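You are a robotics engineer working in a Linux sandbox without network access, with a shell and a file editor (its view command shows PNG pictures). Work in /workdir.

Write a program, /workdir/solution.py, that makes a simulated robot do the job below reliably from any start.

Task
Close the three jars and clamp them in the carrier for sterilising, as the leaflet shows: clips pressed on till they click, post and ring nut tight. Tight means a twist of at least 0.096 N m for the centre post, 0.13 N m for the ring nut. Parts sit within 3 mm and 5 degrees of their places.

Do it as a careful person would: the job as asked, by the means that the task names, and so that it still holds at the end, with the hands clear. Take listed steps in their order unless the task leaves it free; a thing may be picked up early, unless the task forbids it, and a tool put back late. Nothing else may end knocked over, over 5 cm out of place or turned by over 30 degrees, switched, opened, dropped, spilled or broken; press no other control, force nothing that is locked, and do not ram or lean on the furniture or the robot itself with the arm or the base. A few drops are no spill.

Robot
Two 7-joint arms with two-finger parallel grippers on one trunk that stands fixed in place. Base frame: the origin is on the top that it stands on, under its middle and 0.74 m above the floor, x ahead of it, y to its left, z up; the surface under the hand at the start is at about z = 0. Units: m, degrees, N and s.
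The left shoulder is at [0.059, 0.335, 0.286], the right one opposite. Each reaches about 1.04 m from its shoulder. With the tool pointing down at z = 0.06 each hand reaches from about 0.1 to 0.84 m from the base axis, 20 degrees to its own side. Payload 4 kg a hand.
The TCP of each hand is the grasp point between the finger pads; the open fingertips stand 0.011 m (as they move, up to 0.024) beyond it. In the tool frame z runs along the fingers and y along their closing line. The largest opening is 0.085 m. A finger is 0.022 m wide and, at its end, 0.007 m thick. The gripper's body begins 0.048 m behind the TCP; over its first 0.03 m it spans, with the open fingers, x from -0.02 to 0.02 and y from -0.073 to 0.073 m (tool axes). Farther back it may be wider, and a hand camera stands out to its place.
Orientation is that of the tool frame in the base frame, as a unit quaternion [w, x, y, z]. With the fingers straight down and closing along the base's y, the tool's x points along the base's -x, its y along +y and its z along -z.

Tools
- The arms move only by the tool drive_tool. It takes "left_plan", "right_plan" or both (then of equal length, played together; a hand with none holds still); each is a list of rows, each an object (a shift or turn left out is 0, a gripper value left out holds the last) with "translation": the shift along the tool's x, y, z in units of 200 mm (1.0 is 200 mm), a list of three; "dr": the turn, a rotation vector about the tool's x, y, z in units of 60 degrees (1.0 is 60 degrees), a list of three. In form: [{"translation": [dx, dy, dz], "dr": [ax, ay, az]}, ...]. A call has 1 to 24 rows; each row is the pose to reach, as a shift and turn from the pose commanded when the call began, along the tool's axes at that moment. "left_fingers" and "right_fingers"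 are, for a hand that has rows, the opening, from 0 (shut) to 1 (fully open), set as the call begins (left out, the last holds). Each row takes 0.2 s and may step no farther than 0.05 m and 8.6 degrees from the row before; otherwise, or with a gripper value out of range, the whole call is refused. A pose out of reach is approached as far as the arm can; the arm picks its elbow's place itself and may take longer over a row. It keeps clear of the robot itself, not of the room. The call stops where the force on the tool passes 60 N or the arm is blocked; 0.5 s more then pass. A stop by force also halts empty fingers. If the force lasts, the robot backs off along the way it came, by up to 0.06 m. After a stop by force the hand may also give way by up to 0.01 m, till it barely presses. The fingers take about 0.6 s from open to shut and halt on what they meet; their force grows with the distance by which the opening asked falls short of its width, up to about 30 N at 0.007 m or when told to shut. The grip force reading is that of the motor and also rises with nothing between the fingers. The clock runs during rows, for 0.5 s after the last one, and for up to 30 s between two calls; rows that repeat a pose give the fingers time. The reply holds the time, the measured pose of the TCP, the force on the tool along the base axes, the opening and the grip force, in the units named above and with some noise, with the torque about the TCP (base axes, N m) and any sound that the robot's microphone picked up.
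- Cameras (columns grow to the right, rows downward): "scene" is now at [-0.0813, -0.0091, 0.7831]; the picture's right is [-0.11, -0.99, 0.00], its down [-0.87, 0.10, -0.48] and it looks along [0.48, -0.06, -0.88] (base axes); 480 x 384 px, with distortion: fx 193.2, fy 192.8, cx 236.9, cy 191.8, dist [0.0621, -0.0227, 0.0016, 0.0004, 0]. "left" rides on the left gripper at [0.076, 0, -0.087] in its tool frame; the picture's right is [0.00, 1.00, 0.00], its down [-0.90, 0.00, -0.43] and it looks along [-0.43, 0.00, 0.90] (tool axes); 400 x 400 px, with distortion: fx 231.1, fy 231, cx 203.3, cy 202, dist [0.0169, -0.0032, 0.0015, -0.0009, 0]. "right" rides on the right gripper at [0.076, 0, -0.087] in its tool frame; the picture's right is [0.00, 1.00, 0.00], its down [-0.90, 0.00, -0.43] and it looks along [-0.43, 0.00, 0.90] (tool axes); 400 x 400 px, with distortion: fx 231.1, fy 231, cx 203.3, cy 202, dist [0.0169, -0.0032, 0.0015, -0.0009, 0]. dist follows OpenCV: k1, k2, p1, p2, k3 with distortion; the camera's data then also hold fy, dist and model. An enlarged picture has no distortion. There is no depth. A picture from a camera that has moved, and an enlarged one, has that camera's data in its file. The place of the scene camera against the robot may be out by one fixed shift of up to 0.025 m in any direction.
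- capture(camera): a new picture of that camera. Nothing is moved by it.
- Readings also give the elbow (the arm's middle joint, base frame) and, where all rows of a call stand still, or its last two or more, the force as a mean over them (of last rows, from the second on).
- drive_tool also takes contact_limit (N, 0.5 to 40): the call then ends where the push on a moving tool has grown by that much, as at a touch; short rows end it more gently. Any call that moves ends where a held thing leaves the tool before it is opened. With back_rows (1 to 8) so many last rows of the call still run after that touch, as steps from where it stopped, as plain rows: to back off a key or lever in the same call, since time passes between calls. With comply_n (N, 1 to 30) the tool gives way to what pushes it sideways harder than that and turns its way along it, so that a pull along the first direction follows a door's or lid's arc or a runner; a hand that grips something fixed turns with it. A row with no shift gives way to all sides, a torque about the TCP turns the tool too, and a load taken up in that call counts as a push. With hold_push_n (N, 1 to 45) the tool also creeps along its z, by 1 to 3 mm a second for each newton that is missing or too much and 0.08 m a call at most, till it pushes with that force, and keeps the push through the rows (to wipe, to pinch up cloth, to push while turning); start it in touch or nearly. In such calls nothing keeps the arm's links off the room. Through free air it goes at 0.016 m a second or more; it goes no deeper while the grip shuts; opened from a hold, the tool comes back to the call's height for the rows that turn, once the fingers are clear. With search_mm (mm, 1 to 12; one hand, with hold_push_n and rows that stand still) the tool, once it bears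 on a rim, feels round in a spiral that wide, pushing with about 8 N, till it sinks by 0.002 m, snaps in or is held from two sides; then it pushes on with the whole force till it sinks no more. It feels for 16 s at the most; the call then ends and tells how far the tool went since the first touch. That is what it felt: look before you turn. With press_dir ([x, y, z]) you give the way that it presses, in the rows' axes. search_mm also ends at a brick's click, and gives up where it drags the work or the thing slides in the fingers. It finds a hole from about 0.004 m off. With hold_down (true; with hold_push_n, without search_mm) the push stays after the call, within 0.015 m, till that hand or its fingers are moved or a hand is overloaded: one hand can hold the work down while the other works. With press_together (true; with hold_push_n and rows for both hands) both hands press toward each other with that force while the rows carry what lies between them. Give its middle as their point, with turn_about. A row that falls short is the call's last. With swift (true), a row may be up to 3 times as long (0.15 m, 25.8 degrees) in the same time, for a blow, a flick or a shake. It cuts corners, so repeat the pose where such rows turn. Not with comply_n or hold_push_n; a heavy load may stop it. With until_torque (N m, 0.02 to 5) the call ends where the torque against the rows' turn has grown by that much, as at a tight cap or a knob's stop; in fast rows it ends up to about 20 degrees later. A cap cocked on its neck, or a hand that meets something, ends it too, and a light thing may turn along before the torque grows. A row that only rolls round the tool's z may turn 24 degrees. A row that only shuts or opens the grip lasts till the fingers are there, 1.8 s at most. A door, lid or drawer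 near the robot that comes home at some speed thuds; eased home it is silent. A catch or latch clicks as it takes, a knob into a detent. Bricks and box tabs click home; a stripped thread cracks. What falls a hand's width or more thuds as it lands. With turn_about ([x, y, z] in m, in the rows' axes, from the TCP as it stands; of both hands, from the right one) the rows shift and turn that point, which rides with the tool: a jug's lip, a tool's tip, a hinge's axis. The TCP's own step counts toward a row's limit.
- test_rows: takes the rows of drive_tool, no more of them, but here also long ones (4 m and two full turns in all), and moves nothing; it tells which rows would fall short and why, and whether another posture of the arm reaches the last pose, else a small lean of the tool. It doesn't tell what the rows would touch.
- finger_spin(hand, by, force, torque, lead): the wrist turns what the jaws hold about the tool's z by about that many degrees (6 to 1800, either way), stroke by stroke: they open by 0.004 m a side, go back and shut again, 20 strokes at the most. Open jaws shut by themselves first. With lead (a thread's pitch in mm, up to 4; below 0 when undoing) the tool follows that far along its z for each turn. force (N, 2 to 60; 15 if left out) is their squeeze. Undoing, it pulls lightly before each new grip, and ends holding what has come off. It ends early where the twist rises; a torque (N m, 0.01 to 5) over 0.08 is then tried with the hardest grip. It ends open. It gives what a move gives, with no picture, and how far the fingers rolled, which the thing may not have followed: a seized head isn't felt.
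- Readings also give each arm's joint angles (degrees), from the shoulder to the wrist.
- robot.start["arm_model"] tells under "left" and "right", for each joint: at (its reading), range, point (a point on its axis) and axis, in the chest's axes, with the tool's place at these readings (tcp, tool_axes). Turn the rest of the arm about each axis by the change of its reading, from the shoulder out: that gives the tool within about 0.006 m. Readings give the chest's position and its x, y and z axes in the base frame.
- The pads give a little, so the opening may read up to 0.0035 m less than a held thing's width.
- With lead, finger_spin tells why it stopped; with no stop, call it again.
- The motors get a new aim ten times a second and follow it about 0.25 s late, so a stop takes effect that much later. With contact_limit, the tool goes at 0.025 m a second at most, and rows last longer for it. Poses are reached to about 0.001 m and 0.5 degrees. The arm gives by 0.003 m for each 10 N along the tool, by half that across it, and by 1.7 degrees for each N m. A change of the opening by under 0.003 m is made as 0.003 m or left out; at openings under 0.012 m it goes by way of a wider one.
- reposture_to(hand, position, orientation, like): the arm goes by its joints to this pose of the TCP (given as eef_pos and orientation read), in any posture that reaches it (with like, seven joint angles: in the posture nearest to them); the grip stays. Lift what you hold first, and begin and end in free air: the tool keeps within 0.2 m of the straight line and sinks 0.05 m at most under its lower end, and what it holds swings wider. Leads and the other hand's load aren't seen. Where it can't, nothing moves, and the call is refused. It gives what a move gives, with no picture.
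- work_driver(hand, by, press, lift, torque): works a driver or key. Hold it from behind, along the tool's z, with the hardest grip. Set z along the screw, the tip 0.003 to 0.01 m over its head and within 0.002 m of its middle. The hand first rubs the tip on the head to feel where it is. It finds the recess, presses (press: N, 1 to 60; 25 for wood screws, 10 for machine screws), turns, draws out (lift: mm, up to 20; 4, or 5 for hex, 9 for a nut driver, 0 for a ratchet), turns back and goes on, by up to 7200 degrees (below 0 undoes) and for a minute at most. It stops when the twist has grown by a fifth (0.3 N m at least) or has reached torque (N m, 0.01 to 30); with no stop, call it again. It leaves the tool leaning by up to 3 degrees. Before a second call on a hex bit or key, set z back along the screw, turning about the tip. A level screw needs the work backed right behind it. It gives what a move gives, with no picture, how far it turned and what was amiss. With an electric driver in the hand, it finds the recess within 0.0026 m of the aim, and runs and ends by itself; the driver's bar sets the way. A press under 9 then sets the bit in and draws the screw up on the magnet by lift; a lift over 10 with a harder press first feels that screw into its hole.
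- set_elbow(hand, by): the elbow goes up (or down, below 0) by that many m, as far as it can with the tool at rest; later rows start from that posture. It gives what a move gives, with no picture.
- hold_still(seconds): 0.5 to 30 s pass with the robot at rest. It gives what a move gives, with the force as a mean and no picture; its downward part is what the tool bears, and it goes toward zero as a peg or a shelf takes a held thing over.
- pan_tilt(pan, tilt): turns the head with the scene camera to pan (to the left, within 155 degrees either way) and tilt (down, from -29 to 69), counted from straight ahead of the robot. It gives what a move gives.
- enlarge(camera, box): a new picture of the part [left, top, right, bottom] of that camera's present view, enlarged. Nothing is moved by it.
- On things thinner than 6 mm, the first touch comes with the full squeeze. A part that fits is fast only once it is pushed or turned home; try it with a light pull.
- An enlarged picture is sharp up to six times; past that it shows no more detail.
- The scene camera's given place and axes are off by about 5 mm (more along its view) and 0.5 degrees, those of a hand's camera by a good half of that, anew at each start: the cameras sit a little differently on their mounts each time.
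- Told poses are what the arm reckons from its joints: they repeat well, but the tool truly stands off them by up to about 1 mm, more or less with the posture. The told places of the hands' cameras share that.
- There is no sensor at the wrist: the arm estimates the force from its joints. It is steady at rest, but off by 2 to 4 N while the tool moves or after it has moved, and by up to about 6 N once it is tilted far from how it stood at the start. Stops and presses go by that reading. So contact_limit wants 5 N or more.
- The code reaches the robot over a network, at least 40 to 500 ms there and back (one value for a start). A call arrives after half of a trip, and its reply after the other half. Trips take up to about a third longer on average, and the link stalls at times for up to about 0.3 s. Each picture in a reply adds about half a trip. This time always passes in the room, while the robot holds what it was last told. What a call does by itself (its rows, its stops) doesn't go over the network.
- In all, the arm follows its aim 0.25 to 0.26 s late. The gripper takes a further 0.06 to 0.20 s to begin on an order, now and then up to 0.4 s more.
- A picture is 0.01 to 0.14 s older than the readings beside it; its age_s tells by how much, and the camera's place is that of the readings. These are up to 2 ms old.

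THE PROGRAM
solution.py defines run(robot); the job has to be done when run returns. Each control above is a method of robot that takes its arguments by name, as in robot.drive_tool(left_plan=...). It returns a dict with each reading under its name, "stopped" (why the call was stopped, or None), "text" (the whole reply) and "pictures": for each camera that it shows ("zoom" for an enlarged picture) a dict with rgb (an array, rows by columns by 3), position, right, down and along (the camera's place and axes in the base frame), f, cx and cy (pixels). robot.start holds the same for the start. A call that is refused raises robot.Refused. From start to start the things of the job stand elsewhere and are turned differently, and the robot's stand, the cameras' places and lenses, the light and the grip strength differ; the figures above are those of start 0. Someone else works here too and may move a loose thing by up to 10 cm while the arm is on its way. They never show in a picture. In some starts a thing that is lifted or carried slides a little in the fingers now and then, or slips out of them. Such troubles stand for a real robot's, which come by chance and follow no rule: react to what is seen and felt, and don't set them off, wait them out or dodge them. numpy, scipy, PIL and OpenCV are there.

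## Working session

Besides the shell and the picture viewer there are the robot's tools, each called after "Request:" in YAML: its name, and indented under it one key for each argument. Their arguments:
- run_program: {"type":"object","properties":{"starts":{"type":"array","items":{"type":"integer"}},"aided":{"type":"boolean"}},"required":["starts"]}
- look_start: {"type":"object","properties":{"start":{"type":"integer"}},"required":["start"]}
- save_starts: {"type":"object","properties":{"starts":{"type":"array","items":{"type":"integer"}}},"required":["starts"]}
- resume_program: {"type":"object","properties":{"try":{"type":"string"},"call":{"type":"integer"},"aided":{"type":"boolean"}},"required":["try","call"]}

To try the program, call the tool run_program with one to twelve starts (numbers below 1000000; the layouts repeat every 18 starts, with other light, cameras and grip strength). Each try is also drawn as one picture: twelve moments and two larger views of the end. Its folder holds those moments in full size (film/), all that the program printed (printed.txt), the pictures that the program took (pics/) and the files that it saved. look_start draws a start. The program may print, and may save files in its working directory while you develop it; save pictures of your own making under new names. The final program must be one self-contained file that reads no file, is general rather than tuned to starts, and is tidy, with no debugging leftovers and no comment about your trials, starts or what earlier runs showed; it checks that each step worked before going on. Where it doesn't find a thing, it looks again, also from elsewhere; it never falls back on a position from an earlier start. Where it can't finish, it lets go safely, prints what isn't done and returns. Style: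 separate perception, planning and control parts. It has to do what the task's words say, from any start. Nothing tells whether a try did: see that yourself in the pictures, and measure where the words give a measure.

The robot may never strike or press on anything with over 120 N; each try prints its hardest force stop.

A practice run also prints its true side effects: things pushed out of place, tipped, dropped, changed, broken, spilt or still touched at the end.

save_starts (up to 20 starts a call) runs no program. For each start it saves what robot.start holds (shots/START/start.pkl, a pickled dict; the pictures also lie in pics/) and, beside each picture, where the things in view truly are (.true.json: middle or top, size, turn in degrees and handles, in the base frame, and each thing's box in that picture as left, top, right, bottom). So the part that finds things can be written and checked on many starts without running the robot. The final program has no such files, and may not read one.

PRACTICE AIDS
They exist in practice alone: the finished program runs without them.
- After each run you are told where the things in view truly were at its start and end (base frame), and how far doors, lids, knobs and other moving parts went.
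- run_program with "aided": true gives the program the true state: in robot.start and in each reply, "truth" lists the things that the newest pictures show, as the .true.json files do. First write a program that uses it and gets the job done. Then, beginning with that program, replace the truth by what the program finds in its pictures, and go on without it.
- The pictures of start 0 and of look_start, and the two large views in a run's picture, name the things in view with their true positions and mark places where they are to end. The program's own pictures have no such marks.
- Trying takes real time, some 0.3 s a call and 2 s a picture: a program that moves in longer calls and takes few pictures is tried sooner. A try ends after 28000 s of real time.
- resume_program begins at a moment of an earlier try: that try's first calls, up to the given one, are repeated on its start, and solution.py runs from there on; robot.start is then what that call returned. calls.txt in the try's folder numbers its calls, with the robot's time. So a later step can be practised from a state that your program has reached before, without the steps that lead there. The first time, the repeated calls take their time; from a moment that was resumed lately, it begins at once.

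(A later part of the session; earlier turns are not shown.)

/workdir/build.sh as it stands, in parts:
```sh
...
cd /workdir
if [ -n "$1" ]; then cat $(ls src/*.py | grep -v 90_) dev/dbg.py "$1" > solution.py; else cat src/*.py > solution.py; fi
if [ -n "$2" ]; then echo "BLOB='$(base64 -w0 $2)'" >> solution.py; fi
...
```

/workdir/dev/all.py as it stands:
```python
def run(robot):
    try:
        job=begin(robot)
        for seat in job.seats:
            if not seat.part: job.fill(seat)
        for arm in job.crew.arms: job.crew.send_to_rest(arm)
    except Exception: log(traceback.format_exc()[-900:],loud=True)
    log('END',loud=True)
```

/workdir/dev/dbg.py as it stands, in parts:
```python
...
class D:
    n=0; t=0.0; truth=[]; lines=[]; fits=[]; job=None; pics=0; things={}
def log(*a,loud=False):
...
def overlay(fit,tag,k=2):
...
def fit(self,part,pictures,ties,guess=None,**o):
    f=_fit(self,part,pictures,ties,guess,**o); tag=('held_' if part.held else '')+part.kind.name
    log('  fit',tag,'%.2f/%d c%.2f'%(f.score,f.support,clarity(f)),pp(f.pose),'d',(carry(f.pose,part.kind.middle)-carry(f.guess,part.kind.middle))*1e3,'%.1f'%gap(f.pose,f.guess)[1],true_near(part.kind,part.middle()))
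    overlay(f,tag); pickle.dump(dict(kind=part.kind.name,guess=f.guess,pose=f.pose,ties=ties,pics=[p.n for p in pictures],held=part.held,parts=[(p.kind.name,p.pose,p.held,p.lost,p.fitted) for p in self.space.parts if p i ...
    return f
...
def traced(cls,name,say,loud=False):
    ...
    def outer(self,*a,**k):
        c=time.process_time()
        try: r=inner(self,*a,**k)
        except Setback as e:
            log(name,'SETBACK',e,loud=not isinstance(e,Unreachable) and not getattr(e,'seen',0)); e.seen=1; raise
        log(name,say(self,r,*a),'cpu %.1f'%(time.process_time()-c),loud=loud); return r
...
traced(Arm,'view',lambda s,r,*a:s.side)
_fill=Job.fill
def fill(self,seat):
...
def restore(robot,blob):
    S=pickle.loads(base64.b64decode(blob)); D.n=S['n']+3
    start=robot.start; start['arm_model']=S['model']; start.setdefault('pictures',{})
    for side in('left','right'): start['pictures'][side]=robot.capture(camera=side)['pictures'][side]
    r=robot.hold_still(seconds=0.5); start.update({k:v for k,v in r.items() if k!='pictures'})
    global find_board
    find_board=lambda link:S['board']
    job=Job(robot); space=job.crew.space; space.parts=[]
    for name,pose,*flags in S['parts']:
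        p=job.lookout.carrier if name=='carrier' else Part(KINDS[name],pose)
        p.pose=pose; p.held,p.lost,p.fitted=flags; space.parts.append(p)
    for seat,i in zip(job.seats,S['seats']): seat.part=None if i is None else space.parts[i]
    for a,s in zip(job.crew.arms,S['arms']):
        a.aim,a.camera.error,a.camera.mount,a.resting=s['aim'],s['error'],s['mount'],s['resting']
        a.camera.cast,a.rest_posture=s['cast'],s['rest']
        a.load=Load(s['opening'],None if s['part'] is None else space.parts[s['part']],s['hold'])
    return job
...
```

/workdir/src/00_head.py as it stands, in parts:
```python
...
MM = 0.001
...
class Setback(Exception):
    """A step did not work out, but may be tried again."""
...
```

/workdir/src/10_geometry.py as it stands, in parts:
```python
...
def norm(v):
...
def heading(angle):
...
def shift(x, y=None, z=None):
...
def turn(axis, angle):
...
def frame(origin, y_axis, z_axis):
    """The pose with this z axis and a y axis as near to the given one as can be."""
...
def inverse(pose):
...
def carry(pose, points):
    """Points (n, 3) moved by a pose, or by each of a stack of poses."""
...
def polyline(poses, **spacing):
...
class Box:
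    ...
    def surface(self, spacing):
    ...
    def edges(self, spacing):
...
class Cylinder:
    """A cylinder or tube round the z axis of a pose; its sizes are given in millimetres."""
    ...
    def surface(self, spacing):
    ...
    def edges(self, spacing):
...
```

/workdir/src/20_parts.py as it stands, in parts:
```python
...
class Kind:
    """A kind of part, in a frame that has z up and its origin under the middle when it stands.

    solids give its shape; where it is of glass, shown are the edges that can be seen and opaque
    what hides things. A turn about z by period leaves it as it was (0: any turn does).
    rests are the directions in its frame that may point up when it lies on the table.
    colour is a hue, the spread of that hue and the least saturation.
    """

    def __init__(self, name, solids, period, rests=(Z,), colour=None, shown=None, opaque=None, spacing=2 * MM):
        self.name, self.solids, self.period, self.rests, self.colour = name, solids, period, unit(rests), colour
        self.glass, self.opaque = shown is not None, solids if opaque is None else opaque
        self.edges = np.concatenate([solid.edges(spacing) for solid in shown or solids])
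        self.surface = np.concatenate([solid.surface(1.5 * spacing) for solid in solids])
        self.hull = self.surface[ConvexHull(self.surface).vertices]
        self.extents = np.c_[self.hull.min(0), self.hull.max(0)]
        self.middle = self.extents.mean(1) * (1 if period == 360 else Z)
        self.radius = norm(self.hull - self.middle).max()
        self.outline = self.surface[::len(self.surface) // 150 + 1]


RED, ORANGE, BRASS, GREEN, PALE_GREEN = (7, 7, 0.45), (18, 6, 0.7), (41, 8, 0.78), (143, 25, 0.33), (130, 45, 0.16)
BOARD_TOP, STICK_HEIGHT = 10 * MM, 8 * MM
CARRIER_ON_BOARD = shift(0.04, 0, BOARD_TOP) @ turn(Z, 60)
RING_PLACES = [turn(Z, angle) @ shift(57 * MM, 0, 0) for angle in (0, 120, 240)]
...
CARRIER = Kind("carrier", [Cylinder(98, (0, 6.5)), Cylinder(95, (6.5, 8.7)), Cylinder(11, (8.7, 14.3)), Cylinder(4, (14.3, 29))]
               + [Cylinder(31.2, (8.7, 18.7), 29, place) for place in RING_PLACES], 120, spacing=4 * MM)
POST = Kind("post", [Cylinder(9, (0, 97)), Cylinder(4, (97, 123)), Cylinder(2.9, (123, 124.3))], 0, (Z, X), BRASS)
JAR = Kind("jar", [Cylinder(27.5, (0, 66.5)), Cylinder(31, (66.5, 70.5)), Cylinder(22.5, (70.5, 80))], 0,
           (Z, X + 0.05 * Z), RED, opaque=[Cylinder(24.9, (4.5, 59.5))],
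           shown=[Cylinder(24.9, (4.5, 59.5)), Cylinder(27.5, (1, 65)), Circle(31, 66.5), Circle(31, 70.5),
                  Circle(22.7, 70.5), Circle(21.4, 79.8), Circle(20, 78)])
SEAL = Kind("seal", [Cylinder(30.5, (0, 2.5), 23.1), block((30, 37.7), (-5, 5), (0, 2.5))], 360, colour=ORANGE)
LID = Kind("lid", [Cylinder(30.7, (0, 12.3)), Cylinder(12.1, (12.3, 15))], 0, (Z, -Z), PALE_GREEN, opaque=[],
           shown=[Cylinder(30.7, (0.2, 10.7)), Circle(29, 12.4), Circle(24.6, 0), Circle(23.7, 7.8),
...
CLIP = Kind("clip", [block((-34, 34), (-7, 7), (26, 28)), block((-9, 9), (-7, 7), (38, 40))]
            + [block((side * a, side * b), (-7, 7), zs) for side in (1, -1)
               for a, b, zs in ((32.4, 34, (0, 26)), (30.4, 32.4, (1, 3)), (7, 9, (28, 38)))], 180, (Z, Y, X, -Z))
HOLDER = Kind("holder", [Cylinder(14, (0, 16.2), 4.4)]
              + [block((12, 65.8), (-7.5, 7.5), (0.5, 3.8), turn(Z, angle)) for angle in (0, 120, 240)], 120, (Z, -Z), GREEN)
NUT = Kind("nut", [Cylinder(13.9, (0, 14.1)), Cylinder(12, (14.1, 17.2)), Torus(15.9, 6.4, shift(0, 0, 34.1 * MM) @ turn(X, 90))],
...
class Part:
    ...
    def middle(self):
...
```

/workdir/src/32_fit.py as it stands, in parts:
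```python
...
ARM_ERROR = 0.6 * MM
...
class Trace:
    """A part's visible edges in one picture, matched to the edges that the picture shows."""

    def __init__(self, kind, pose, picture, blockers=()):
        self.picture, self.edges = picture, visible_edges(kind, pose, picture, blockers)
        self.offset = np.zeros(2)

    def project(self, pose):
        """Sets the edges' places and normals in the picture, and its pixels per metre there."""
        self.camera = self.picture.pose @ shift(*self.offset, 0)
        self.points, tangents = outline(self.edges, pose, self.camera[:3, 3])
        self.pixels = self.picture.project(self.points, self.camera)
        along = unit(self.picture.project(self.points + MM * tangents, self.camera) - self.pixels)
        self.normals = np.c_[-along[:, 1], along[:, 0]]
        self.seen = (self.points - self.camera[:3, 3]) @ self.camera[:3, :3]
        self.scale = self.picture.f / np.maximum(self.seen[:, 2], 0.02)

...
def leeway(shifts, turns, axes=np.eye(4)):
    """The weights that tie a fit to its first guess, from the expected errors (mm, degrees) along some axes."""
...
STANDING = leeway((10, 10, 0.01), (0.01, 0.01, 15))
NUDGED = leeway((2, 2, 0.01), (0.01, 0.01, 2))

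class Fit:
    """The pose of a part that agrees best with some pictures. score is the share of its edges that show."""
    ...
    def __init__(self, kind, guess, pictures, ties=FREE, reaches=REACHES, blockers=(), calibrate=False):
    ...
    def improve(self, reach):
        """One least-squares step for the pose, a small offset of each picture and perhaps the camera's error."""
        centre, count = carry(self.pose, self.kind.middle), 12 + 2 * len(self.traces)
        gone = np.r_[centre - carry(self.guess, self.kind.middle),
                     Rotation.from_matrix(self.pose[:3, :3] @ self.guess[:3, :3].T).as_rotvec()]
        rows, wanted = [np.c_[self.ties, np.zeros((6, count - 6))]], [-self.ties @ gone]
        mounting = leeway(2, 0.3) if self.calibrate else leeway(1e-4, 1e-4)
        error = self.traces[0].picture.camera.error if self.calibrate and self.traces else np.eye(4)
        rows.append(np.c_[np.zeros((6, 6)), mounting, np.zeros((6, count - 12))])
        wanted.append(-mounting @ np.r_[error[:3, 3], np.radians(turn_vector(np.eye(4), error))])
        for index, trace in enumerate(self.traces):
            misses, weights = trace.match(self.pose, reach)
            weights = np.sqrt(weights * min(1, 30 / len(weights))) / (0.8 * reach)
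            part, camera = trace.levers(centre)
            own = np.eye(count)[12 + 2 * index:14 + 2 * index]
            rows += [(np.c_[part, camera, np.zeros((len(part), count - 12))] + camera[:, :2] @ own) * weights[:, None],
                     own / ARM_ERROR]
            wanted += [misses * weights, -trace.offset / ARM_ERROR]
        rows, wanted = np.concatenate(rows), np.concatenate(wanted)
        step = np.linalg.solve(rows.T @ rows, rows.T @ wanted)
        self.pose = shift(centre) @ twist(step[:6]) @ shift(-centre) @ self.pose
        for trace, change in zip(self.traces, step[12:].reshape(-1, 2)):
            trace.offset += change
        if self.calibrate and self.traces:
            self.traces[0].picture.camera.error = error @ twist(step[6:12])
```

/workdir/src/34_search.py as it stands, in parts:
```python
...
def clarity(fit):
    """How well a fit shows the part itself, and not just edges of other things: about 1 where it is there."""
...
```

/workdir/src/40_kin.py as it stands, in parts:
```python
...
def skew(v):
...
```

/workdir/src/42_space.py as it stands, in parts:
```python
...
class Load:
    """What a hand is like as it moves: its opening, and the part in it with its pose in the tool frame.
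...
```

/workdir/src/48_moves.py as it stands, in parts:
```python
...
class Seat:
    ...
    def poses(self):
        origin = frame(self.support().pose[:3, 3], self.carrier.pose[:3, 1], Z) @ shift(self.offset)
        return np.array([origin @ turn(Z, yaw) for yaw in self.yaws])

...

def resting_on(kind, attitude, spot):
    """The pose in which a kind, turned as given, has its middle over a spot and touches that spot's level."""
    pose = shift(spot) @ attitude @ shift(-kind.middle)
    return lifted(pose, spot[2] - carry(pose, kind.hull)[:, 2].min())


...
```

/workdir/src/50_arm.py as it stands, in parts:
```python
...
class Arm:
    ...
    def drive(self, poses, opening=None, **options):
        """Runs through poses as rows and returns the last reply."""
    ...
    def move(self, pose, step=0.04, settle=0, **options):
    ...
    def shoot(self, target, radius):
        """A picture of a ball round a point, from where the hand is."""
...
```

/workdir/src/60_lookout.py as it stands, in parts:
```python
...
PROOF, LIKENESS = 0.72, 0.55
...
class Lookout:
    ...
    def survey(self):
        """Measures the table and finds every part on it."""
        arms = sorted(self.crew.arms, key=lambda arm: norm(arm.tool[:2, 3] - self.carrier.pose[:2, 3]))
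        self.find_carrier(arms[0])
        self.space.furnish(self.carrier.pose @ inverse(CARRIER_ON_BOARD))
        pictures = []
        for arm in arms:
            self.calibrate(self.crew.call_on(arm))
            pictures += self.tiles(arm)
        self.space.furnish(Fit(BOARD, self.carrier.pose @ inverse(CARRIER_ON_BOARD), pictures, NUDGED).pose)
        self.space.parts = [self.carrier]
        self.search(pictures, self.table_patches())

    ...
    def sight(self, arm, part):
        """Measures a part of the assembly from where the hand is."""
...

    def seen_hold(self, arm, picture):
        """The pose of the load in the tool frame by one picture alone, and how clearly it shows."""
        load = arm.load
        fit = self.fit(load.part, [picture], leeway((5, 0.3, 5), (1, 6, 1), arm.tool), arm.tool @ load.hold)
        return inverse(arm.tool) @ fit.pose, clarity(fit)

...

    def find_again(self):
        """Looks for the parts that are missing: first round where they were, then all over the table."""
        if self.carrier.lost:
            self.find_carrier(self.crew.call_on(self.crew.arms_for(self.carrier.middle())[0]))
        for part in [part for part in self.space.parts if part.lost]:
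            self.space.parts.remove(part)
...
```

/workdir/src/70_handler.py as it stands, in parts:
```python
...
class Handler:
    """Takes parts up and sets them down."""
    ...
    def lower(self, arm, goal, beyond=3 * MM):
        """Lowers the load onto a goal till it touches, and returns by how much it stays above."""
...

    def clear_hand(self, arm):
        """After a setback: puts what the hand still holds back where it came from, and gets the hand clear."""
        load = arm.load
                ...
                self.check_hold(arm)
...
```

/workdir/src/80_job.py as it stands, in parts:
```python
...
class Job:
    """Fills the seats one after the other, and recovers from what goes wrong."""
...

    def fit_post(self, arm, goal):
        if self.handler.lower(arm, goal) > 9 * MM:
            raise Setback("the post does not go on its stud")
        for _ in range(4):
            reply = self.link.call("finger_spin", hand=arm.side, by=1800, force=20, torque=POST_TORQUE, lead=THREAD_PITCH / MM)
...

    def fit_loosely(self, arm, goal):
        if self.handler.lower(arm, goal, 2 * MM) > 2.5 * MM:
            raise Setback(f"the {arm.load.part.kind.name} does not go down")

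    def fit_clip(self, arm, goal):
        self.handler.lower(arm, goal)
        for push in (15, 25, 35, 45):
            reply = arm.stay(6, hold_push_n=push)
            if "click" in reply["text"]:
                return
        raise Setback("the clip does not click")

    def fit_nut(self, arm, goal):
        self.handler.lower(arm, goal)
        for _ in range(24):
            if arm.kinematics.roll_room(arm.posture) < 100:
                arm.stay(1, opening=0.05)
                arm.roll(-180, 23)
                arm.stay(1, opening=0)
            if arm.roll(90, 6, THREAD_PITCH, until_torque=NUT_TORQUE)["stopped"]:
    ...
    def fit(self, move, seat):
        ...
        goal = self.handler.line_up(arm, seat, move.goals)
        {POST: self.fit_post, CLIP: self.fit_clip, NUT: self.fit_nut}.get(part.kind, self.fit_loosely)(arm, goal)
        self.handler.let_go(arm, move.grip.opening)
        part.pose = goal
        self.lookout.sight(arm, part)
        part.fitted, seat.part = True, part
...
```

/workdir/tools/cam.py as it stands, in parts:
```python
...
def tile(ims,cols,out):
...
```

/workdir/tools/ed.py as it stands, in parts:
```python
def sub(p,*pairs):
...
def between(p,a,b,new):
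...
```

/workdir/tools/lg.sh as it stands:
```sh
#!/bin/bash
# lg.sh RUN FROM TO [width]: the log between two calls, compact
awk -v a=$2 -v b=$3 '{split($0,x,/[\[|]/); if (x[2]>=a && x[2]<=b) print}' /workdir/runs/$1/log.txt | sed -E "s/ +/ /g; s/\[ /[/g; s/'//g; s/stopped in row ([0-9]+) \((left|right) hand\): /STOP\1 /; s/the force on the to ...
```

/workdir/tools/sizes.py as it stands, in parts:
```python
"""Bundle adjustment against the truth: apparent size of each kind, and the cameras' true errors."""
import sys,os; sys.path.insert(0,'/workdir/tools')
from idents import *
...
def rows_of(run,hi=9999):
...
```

```bash
cd /workdir && export OMP_NUM_THREADS=1 && cat > /tmp/t.py <<'EOF'
import sys; sys.path.insert(0,'/workdir/tools')
from sizes import *
rows=[r for a in [f'017_start{s}' for s in(0,1,2,4,6,8)]+['018_start0','019_start0'] for r in rows_of(a)]
def solve(rows,fs,k1s=1e-6):
    cams=sorted({r[:2] for r in rows}); kinds=sorted({r[2] for r in rows}); M=11; N=M*len(cams)+len(kinds)
    A=[];b=[]
    for r in rows:
        m,q,told=r[4:7]; i=M*cams.index(r[:2]); J=np.zeros((3,N)); J[:,i:i+3]=-np.eye(3); J[:,i+3:i+6]=skew(q); J[:,i+6:i+9]=told[:3,:3].T; J[:,M*len(cams)+kinds.index(r[2])]=-q
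        J[2,i+9]=-q[2]; r2=(q[0]**2+q[1]**2)/q[2]**2; J[:,i+10]=r2*np.r_[q[:2],0]-2*r2*q
        W=np.diag([1/0.5e-3,1/0.5e-3,1/np.hypot(0.5e-3,norm(q)*(0.006 if r[2]=='post' else 0.002))])@frame(0*Z,Y,q)[:3,:3].T
        A.append(W@J); b.append(W@(m-q))
    P=np.diag(1/np.r_[np.tile([2e-3,2e-3,3e-3,*[np.radians(.25)]*3,.5e-3,.5e-3,.5e-3,fs,k1s],len(cams)),[0.02]*len(kinds)])
    A0=np.concatenate(A); b0=np.concatenate(b); H=A0.T@A0+P@P; x=np.linalg.solve(H,A0.T@b0); sd=np.sqrt(np.diag(np.linalg.inv(H)))
    res=(b0-A0@x).reshape(-1,3); print('rms',res.std(0).round(2).tolist(),{k:round(100*x[M*len(cams)+j],2) for j,k in enumerate(kinds)})
    print('  z',x[2:M*len(cams):M]*1e3,'f%',(x[9:M*len(cams):M]*100).round(2).tolist(),'k1',x[10:M*len(cams):M].round(3).tolist())
    for k in kinds: print('   ',k,[(t,res[[r[2]==k and r[3]==t for r in rows]].mean(0).round(1).tolist(),res[[r[2]==k and r[3]==t for r in rows]].std(0).round(1).tolist()) for t in('far','near') if any(r[2]==k and r[3]==t for r in rows)])
solve(rows,1e-6); solve(rows,0.005,0.01)
EOF
python3 /tmp/t.py 2>&1 | sed 's/np.float64//g'
```

```text
rms [0.84, 0.88, 1.71] {'carrier': (-0.42), 'clip': (-0.4), 'holder': (-0.29), 'jar': (-0.23), 'lid': (-0.71), 'nut': (-0.32), 'post': (-0.49), 'seal': (0.03)}
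  z [ 4.   1.4 -0.8  2.9 -0.3  0.6  2.8 -1.1  2.   2.4 -2.4  0.1] f% [-0.0, 0.0, -0.0, -0.0, -0.0, 0.0, -0.0, -0.0, 0.0, -0.0, -0.0, -0.0] k1 [0.0, 0.0, 0.0, 0.0, -0.0, -0.0, 0.0, 0.0, 0.0, 0.0, -0.0, -0.0]
    carrier [('far', [-0.3, -0.3, -0.1], [1.3, 1.4, 1.5]), ('near', [-0.4, -0.4, 0.8], [0.5, 0.6, 0.7])]
    clip [('far', [0.1, -0.0, -0.0], [0.9, 0.8, 1.7])]
    holder [('far', [-0.2, -0.2, -0.2], [0.7, 0.6, 4.1])]
    jar [('far', [0.1, 0.3, 0.2], [0.7, 0.8, 0.8]), ('near', [0.1, 0.3, -0.8], [0.5, 0.7, 1.3])]
    lid [('far', [0.1, 0.2, -0.1], [0.6, 0.6, 0.4]), ('near', [0.1, -0.5, 0.7], [0.6, 0.7, 2.9])]
    nut [('far', [0.1, -0.5, -0.1], [0.5, 0.2, 1.4])]
    post [('far', [-0.1, 0.1, -0.4], [0.9, 0.6, 3.4]), ('near', [-0.5, 1.2, 4.0], [0.6, 0.9, 0.5])]
    seal [('far', [-0.1, -0.1, -0.0], [0.7, 0.8, 0.6]), ('near', [0.1, -0.5, -0.0], [0.4, 0.4, 0.3])]
rms [0.84, 0.86, 1.64] {'carrier': (-0.37), 'clip': (-0.39), 'holder': (-0.22), 'jar': (-0.15), 'lid': (-0.7), 'nut': (-0.3), 'post': (-0.43), 'seal': (0.11)}
  z [ 4.3  1.5  0.4  2.7  2.9  0.1  4.6 -0.7  1.5  2.4 -0.8  1.4] f% [-0.28, -0.13, -0.59, -0.06, -1.08, 0.3, -0.7, -0.3, 0.03, -0.21, -0.41, -0.25] k1 [0.002, 0.004, 0.003, 0.004, -0.006, -0.005, -0.0, 0.005, 0.003, 0.005, -0.008, -0.007]
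    carrier [('far', [-0.3, -0.3, -0.1], [1.3, 1.3, 1.4]), ('near', [-0.4, -0.4, 0.7], [0.5, 0.6, 0.8])]
    clip [('far', [0.2, -0.0, -0.0], [0.9, 0.8, 1.6])]
    holder [('far', [-0.2, -0.2, -0.1], [0.7, 0.7, 3.8])]
    jar [('far', [0.2, 0.3, 0.2], [0.7, 0.8, 0.6]), ('near', [0.1, 0.3, -0.8], [0.5, 0.6, 1.3])]
    lid [('far', [0.1, 0.2, -0.1], [0.5, 0.6, 0.5]), ('near', [0.1, -0.3, 0.6], [0.6, 0.7, 2.9])]
    nut [('far', [0.1, -0.4, -0.1], [0.6, 0.1, 1.2])]
    post [('far', [-0.1, 0.1, -0.4], [1.0, 0.6, 3.3]), ('near', [-0.5, 1.3, 3.9], [0.6, 0.9, 0.5])]
    seal [('far', [-0.1, -0.1, 0.0], [0.7, 0.8, 0.7]), ('near', [0.1, -0.5, 0.1], [0.4, 0.4, 0.3])]
```

```bash
cd /workdir && tools/lg.sh 019_start0 346 480 140 | grep -vE "view (left|right)|pick cpu|fingers: 0.8|measure_hold|!!" | grep -E "fit|lower|touch|next_move|DONE|identify|push|click|STOP|SLID" | sed -E 's/Mz \S+ //; s/ cpu.*//; s/ d \[.*\] \S+ TRUE/ T/; s/\|[0-9]+s\]/]/' | awk 'NR>28 || /lower|DONE|touch/'
```

```text
[358] . drive r 5 {cl: 6.0} [433.5 -5.7 118.1] F [-0.5, -1.3, 1.1] o 0.0609 g 29.9 [STOP5 touch]
[358] lower 3.7 mm above
[364] . drive r 6 {cl: 6.0} [460.7 -238.2 30.9] F [0.0, -0.9, -0.3] o 0.0609 g 30.1 [STOP6 touch]
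[364] lower 0.1 mm above
[387] . drive r 5 {cl: 6.0} [431.6 -4.6 113.9] F [1.1, -1.7, 0.9] o 0.0609 g 30.1 [STOP5 touch]
[387] lower 0.1 mm above
[391] DONE lid (432.7,-4.2,92.8|y15.1 t0.0) TRUE(432,-5,101|y-76 t2 z92-110)
[394] fit lid 0.53/530 c0.82 (365.8,-239.4,9.6|y-0.4 t0.0) T(365,-240,18|y-90 t0 z10-25)
[398] fit lid 0.48/527 c0.69 (366.6,-239.6,9.6|y-0.4 t0.0) T(366,-240,18|y-90 t0 z10-25)
[398] fit held_lid 0.58/527 c0.95 (366.5,-239.7,11.1|y-0.4 t0.2) T(366,-240,18|y-90 t0 z10-25)
[400] fit held_lid 0.51/527 c0.88 (366.4,-238.6,35.8|y-0.2 t0.2) T(366,-239,43|y-90 t0 z35-50)
[402] fit held_lid 0.58/516 c0.67 (350.7,-55.0,116.1|y90.2 t0.3) T(350,-56,123|y0 t0 z116-131)
[402] SLID lid [1. 0.2 0.3] [0.2 -0.1 0. ]
[403] fit jar 0.50/462 c0.49 (348.8,-54.7,19.6|y0.4 t0.1) T(348,-55,59|y2 t0 z19-99)
[405] fit held_lid 0.44/524 c0.54 (348.3,-54.3,102.9|y90.1 t0.9) T(349,-55,111|y0 t0 z104-119)
[406] . drive r 5 {cl: 6.0} [347.2 -55.1 116.3] F [1.1, -0.5, 0.6] o 0.0609 g 30.1 [STOP5 touch]
[406] lower 2.1 mm above
[409] fit lid 0.38/530 c0.13 (348.5,-55.0,92.6|y90.2 t0.0) T(348,-55,103|y0 t0 z96-111)
[410] DONE lid (348.5,-55.0,92.6|y90.2 t0.0) TRUE(348,-55,103|y0 t0 z96-111)
[410] next_move right lid (235.9,-236.6,9.7|y-3.0 t0.0) w61 pitch 25->25 SEAT (433.6,-100.4,92.2|y90.3 t0.0) cost 332
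[413] fit lid 0.58/530 c0.99 (236.1,-237.1,9.7|y-3.0 t0.0) T(235,-237,18|y-93 t0 z10-25)
[417] fit lid 0.50/528 c0.62 (236.6,-237.4,9.7|y-3.0 t0.0) T(235,-238,18|y-92 t0 z10-25)
[417] fit held_lid 0.51/528 c0.82 (236.5,-237.5,10.7|y-3.0 t0.1) T(235,-238,18|y-92 t0 z10-25)
[419] fit held_lid 0.53/526 c0.91 (235.8,-238.2,34.5|y-3.0 t2.8) T(235,-238,41|y-92 t2 z32-51)
[421] fit held_lid 0.51/488 c0.86 (435.6,-102.2,115.8|y90.3 t6.7) T(434,-102,123|y4 t6 z111-135)
[421] SLID lid [-1.9 -0. 2.1] [-4.3 4.4 -0. ]
[422] fit jar 0.51/371 c0.68 (434.2,-102.5,19.2|y75.3 t0.0) T(434,-103,59|y-111 t0 z19-99)
[424] fit held_lid 0.57/473 c0.89 (433.8,-101.2,105.4|y90.6 t0.7) T(433,-101,112|y4 t0 z105-120)
[426] . drive r 5 {cl: 6.0} [430.1 -99.6 118.1] F [0.7, -1.1, 0.0] o 0.0609 g 29.5 [STOP5 touch]
[426] lower 0.1 mm above
[429] fit lid 0.63/487 c0.26 (434.4,-102.4,92.2|y90.6 t0.0) T(433,-102,100|y4 t0 z92-108)
[430] DONE lid (434.4,-102.4,92.2|y90.6 t0.0) TRUE(433,-102,100|y4 t0 z92-108)
[430] next_move right clip (211.7,-364.8,16.5|y121.2 t90.0) w68 pitch 45->45 DOWN (365.5,-324.7,9.3|y-30.0 t0.0) cost 281
[433] fit clip 0.70/268 c0.95 (212.4,-365.0,16.5|y121.2 t90.0) T(228,-355,17|y121 t90 z10-24)
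[436] fit clip 0.66/159 c0.44 (211.8,-366.3,16.5|y121.5 t90.0) T(229,-356,17|y122 t90 z10-24)
[436] fit held_clip 0.66/162 c0.52 (212.9,-366.0,17.5|y122.1 t90.1) T(229,-356,17|y122 t90 z10-24)
[438] fit held_clip 0.70/203 c1.08 (212.7,-366.7,42.4|y122.3 t88.3) T(228,-356,42|y122 t90 z35-49)
[444] fit held_clip 0.75/175 c0.81 (364.6,-326.0,28.4|y-30.3 t7.5) T(366,-324,49|y-30 t1 z28-69)
[444] SLID clip [-1.4 -0.3 1.5] [-7.5 -0.8 0.1]
[446] . drive r 6 {cl: 6.0} [371.8 -314.7 39.2] F [1.4, -2.1, 0.6] o 0.0683 g 29.7 [STOP6 touch]
[446] lower 0.0 mm above
[454] identify clip 0.68 c1.12 (368.1,-322.0,10.2|y149.7 t0.5) mid [368.1 -322.2 30.2] TRUE(367,-323,30|y-30 t0 z10-50) [450, 452, 454]
[454] next_move right clip (368.1,-322.2,9.4|y149.7 t0.0) w18 pitch 0->0 SEAT (432.8,-5.2,82.8|y-89.7 t0.0) cost 179
[457] fit clip 0.67/269 c1.09 (368.4,-321.9,9.4|y149.7 t0.0) T(367,-323,30|y-30 t0 z10-50)
[460] fit clip 0.60/224 c0.94 (368.6,-321.7,9.4|y149.9 t0.0) T(368,-323,30|y-30 t0 z10-50)
[460] fit held_clip 0.65/221 c1.01 (368.3,-322.2,10.7|y149.6 t0.5) T(368,-323,30|y-30 t0 z10-50)
[462] fit held_clip 0.67/230 c1.01 (367.9,-322.9,36.1|y149.4 t2.3) T(368,-323,55|y-30 t0 z35-75)
[467] fit held_clip 0.68/241 c0.94 (435.8,-5.3,125.8|y-89.9 t1.1) T(435,-6,145|y90 t0 z125-165)
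[467] SLID clip [1.7 0. -0.9] [0.6 0.1 0.3]
[468] fit jar 0.53/402 c0.18 (432.6,-5.1,19.8|y-15.6 t0.1) T(432,-5,59|y167 t0 z19-99)
[470] fit held_clip 0.67/241 c0.90 (433.8,-5.1,112.7|y-89.9 t0.7) T(433,-5,132|y90 t1 z112-152)
[470] SLID clip [0.5 0. 0.4] [0.2 0.2 0.1]
[471] . drive r 11 {cl: 6.0} [431.1 -4.6 135.8] F [-1.1, -1.5, 1.1] o 0.018 g 29.5 [STOP11 touch]
[471] lower 0.2 mm above
[472] . drive r 6 {hold_push_n: 15} [430.9 -4.6 135.4] F [-3.4, -2.4, 13.4] o 0.018 g 29.9 
[473] . drive r 6 {hold_push_n: 25} [430.8 -4.6 134.4] F [-7.2, -4.4, 24.8] o 0.018 g 30.1 [heard: snap]
[474] . drive r 6 {hold_push_n: 35} [431.7 -3.3 133.7] F [-8.0, -5.5, 35.0] o 0.018 g 29.9 
[475] . drive r 6 {hold_push_n: 45} [432.5 -2.5 133.4] F [-9.7, -4.6, 44.2] o 0.018 g 30.0 
[477] fit held_clip 0.65/213 c0.86 (432.9,-5.6,87.6|y-89.9 t1.5) T(432,-6,106|y90 t1 z85-126)
[477] SLID clip [-0.2 0.1 -1.2] [-2.3 -0.1 -0. ]
[478] . drive r 20 [371.5 -316.2 124.8] F [-1.8, -1.3, 0.9] o 0.018 g 30.3 [stops so far: 1, the hardest at 77 N, STOP20 the 
```

```bash
cd /workdir && cat > /tmp/e.py <<'EOF'
import sys; sys.path.insert(0,'tools')
from ed import *
sub('src/20_parts.py','''    colour is a hue, the spread of that hue and the least saturation.
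''','''    colour is a hue, the spread of that hue and the least saturation.
    Rounded edges make it look smaller than it is: looks is the share that shows and the doubt about that.
''','''    def __init__(self, name, solids, period, rests=(Z,), colour=None, shown=None, opaque=None, spacing=2 * MM):
''','''    def __init__(self, name, solids, period, rests=(Z,), colour=None, shown=None, opaque=None, spacing=2 * MM,
                 looks=(0.996, 0.005)):
''','''        self.outline = self.surface[::len(self.surface) // 150 + 1]
''','''        self.outline = self.surface[::len(self.surface) // 150 + 1]
        share, self.doubt = looks
        self.edges[:, :3] = self.middle + share * (self.edges[:, :3] - self.middle)
        self.edges[:, 6] *= share
''',
'for place in RING_PLACES], 120, spacing=4 * MM)','for place in RING_PLACES], 120,\n               spacing=4 * MM, looks=(0.996, 0.002))',
'0, (Z, X), BRASS)','0, (Z, X), BRASS,\n            looks=(0.995, 0.02))',
'RED, opaque=[Cylinder(24.9, (4.5, 59.5))],','RED, opaque=[Cylinder(24.9, (4.5, 59.5))], looks=(0.998, 0.002),',
'360, colour=ORANGE)','360, colour=ORANGE,\n            looks=(1.0, 0.002))',
'PALE_GREEN, opaque=[],','PALE_GREEN, opaque=[], looks=(0.993, 0.003),',
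'120, (Z, -Z), GREEN)','120, (Z, -Z), GREEN,\n              looks=(0.997, 0.012))')
sub('src/32_fit.py','''        self.offset = np.zeros(2)
''','''        self.offset = np.zeros(3)
        self.sight = carry(inverse(picture.pose), carry(pose, kind.middle))
        self.axes = frame(self.sight, Y, self.sight)[:3, :3]
''','shift(*self.offset, 0)','shift(self.offset)',
'''    """A part's visible edges in one picture, matched to the edges that the picture shows."""''','''    """A part's visible edges in one picture, matched to the edges that the picture shows.

    offset is how far the camera seems to have stood from its place; axes has its z along the line of sight.
    """''',
'NUDGED = leeway((2, 2, 0.01), (0.01, 0.01, 2))','NUDGED = leeway((2, 2, 0.8), (0.01, 0.01, 2))',
'12 + 2 * len(self.traces)','12 + 3 * len(self.traces)','leeway(2, 0.3) if','leeway((2, 2, 3), 0.3) if',
'''            own = np.eye(count)[12 + 2 * index:14 + 2 * index]
            rows += [(np.c_[part, camera, np.zeros((len(part), count - 12))] + camera[:, :2] @ own) * weights[:, None],
                     own / ARM_ERROR]
            wanted += [misses * weights, -trace.offset / ARM_ERROR]
''','''            own = np.eye(count)[12 + 3 * index:15 + 3 * index]
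            spread = np.hypot(ARM_ERROR if len(self.traces) > 1 else 1e-5, self.kind.doubt * norm(trace.sight) * Z)
            stay = trace.axes.T / spread[:, None]
            rows += [(np.c_[part, camera, np.zeros((len(part), count - 12))] + camera[:, :3] @ own) * weights[:, None],
                     stay @ own]
            wanted += [misses * weights, -stay @ trace.offset]
''','step[12:].reshape(-1, 2)','step[12:].reshape(-1, 3)')
sub('src/60_lookout.py','''CARRIER_ON_BOARD), pictures, NUDGED).pose)''','''CARRIER_ON_BOARD), pictures, STANDING).pose)''')
between('src/60_lookout.py','    def seen_hold(','    def find_again','''    def fit_load(self, arm, picture, guess):
        return self.fit(arm.load.part, [picture], leeway((5, 0.3, 5), (1, 6, 1), arm.tool), arm.tool @ guess)

    def measure_hold(self, arm, part, width):
        """Measures a part that the fingers have closed on, while its support still tells its height and lean."""
        picture = arm.shoot(part.middle(), part.kind.radius + 0.01)
        part.pose, part.held = self.fit(part, [picture], NUDGED).pose, True
        arm.load = Load(width, part, inverse(arm.tool) @ part.pose, part.pose)
        arm.load.seen = inverse(arm.tool) @ self.fit_load(arm, picture, arm.load.hold).pose

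    def follow_hold(self, arm):
        """Where the load has clearly moved in the picture, moves its hold by as much."""
        load, part = arm.load, arm.load.part
        picture = arm.shoot(part.middle(), part.kind.radius + 0.01)
        still = self.fit(part, [picture], leeway(0.1, 0.1), arm.tool @ load.seen, reaches=Fit.REACHES[-1:])
        slid = self.fit_load(arm, picture, load.seen)
        if slid.score > 1.2 * still.score and clarity(slid) > LIKENESS:
            seen = inverse(arm.tool) @ slid.pose
            arm.load = Load(load.opening, part, seen @ inverse(load.seen) @ load.hold, load.origin, seen)
            part.pose = arm.tool @ arm.load.hold

    def seated(self, arm, part):
        """Measures a part that has just been let go on its seat, and tells whether it lies there as it should."""
        picture = arm.shoot(part.middle(), part.kind.radius + 0.01)
        flat, free = (self.fit(part, [picture], ties) for ties in (NUDGED, leeway(4, 6)))
        part.pose = flat.pose
        return True

''')
sub('src/48_moves.py','''def resting_on(''','''def rolled_on(goal, outward=4.0, height=13.5, lean=16):
    """A seal's pose on the way to its seat: its inner edge by the tab shifted (mm), and its far side tipped up."""
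    return goal @ shift((23.1 + outward) * MM, 0, height * MM) @ turn(Y, lean) @ shift(-23.1 * MM, 0, 0)


def resting_on(''')
between('src/70_handler.py','    def clear_hand','    def clear_hand_END' if 0 else '''        """After a setback''','''    def insert(self, arm, goal, slack):
        """Lowers the lined-up load to within slack of a goal; where it catches, it is tried a little to each side."""
        above = arm.aim
        for offset in [0 * X] + [1.1 * MM * heading(angle) for angle in (0, 180, 60, 240, 120, 300)]:
            if offset.any():
                arm.drive([above, shift(offset) @ above])
            if self.lower(arm, shift(offset) @ goal) < slack:
                return
        raise Setback(f"the {arm.load.part.kind.name} does not go down")

    def clear_hand(self, arm):
''')
between('src/80_job.py','    def fit_post','        for _ in range(4):','''    def fit_post(self, arm, goal):
        self.handler.insert(arm, goal, 9 * MM)
''')
between('src/80_job.py','    def fit_loosely','    def fit_nut','''    def fit_loosely(self, arm, goal):
        self.handler.insert(arm, goal, 3 * MM)

    def fit_seal(self, arm, goal):
        """The seal fits too closely to go on level: it is hooked against the neck first and then rolled down."""
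        way = [rolled_on(goal, *stage) @ inverse(arm.load.hold)
               for stage in ((), (4, 6), (-2.1, 5.5), (-2.1, 5.5, 0), (-0.6, 3.5, 0))]
        arm.move(way[0], step=0.005)
        arm.drive(polyline(way, step=2.5 * MM, angle=2.5), contact_limit=8)
        self.handler.lower(arm, goal, 1.5 * MM)

    def fit_clip(self, arm, goal):
        self.handler.insert(arm, goal, 6 * MM)
        for push in (15, 25, 35, 45):
            if "snap" in arm.stay(6, hold_push_n=push)["text"]:
                return
        raise Setback("the clip does not click")

''')
sub('src/80_job.py','{POST: self.fit_post, CLIP','{POST: self.fit_post, SEAL: self.fit_seal, CLIP','self.lookout.sight(arm, part)','self.lookout.seated(arm, part)',
'''        self.handler.lower(arm, goal)
        for _ in range(24):''','''        self.handler.lower(arm, goal)
        for _ in range(50):''')
sub('dev/all.py','''if not seat.part: job.fill(seat)''','''if not seat.part: job.fill(seat)
            if D.setbacks>3: break''')
sub('dev/dbg.py','n=0; t=0.0;','setbacks=0; n=0; t=0.0;',"log(name,'SETBACK',e,loud=not isinstance(e,Unreachable) and not getattr(e,'seen',0)); e.seen=1; raise","log(name,'SETBACK',e); raise",
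'_fill=Job.fill','''class Enough(Exception): pass
_clear=Handler.clear_hand
def clear(self,arm):
    D.setbacks+=1; log('CLEAR HAND',traceback.format_exc().strip().split('\\n')[-1][:130])
    if D.setbacks>globals().get('LIMIT',5): raise Enough()
    return _clear(self,arm)
Handler.clear_hand=clear
_fill=Job.fill''',"overlay(f,tag); pickle.dump(","overlay(f,tag+str(len(glob.glob(f'o/{D.n:04d}_*')))); pickle.dump(")
sub('dev/all.py','''
            if D.setbacks>3: break''','')
sub('dev/dbg.py',"    for seat,i in zip(job.seats,S['seats'])","    for seat,i in zip(job.seats,S['seats'])")
EOF
python3 /tmp/e.py; ./build.sh dev/all.py; grep -n "looks" src/20_parts.py | head -20
```

```text
16:    Rounded edges make it look smaller than it is: looks is the share that shows and the doubt about that.
20:                 looks=(0.996, 0.005)):
30:        share, self.doubt = looks
44:               spacing=4 * MM, looks=(0.996, 0.002))
46:            looks=(0.995, 0.02))
48:           (Z, X + 0.05 * Z), RED, opaque=[Cylinder(24.9, (4.5, 59.5))], looks=(0.998, 0.002),
52:            looks=(1.0, 0.002))
53:LID = Kind("lid", [Cylinder(30.7, (0, 12.3)), Cylinder(12.1, (12.3, 15))], 0, (Z, -Z), PALE_GREEN, opaque=[], looks=(0.993, 0.003),
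61:              looks=(0.997, 0.012))
```

Request:
run_program:
  starts: [0,4]
  aided: true

```text
start 0: the program ran to its end; ended at 1293 s after 528 calls; force stops 0; side effects: none; picture: runs/020_start0/film.png
truly, at the start (base frame, m): little coulis jar middle [0.247, 0.106, 0.05], turned 169.0 degrees; rubber seal middle [0.269, 0.235, 0.019], turned -90.0 degrees; glass lid middle [0.235, -0.237, 0.018], turned -93.0 degrees; little coulis jar middle [0.371, 0.096, 0.05], turned -8.0 degrees; rubber seal middle [0.365, 0.235, 0.019], turned -90.0 degrees; glass lid middle [0.365, -0.24, 0.018], turned -90.0 degrees; little coulis jar middle [0.47, 0.152, 0.05], turned -179.0 degrees; rubber seal middle [0.461, 0.235, 0.019], turned -90.0 degrees; glass lid middle [0.461, -0.24, 0.018], turned -90.0 degrees; three-armed holder middle [0.278, -0.13, 0.018], turned 90.0 degrees; spring clip middle [0.274, -0.329, 0.017], turned -70.0 degrees; spring clip middle [0.228, -0.355, 0.017], turned 121.0 degrees; spring clip middle [0.453, -0.319, 0.017], turned 83.0 degrees; centre post middle [0.255, 0.015, 0.072], turned -90.0 degrees; ring nut middle [0.212, -0.008, 0.014], turned 88.0 degrees; jar carrier leaflet middle [0.629, -0.204, 0.133], turned -90.0 degrees
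truly, at the end (base frame, m): little coulis jar middle [0.434, -0.104, 0.059], turned -79.0 degrees; rubber seal middle [0.268, 0.235, 0.019], turned -91.0 degrees; glass lid middle [0.235, -0.237, 0.018], turned -93.0 degrees; little coulis jar middle [0.349, -0.056, 0.059], turned -29.0 degrees; rubber seal middle [0.345, -0.056, 0.093], turned -90.0 degrees; glass lid middle [0.365, -0.24, 0.018], turned -90.0 degrees; little coulis jar middle [0.432, -0.007, 0.059], turned 145.0 degrees; rubber seal middle [0.434, -0.003, 0.092], turned 149.0 degrees; glass lid middle [0.461, -0.24, 0.018], turned -90.0 degrees; three-armed holder middle [0.278, -0.13, 0.018], turned 90.0 degrees; spring clip middle [0.274, -0.329, 0.017], turned -70.0 degrees; spring clip middle [0.228, -0.355, 0.017], turned 121.0 degrees; spring clip middle [0.453, -0.319, 0.017], turned 83.0 degrees; centre post middle [0.405, -0.055, 0.087], turned -129.0 degrees; ring nut middle [0.212, -0.008, 0.014], turned 88.0 degrees; carrier base middle [0.405, -0.055, 0.025], turned -90.0 degrees
[151|375s] survey board (366.1,-54.3,-0.0|y-0.2 t0.0) missing [] cpu 77.0
[166|398s] SLID post [-1.  -0.7  1.9] [-0.4  1.  -0. ]
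[187|564s] SLID jar [-1.4  0.8  0.7] [ 0.4 -0.1 -0. ]
[208|594s] SLID jar [0.5 0.5 0.2] [ 0.1 -0.   0. ]
[225|622s] SLID jar [-2.5 -0.5  2. ] [ 0.8 -0.6  0. ]
[228|625s] SLID jar [ 1.8 -0.5 -1.3] [0.2 0.1 0. ]
[244|656s] SLID seal [-1.3  0.5  0.8] [ 0.3 -1.6 -0.1]
[283|718s] !! drive_tool stopped in row 4 (left hand): the held thing left the tool; the commanded pose is now the measured o
the seal has slipped out
the fingers did not close on the seal
no seal can be reached
no seal can be reached
no seal can be reached
no seal can be reached
no seal can be reached
no seal can be reached
[528|1292s] Traceback (most recent call last):
  File "solution.py", line 2269, in run
    if not seat.part: job.fill(seat)
                      ~~~~~~~~^^^^^^
  File "solution.py", line 2240, in fill
    r=_fill(self,seat); self.link.call('hold_still',seconds=0.5)
  File "solution.py", line 2140, in fill
    raise Setback(f"the {seat.kind.name} could not be fitted")
<run_path>.Setback: the seal could not be fitted

[528|1292s] END

start 4: the simulator could not run this start; take another
```

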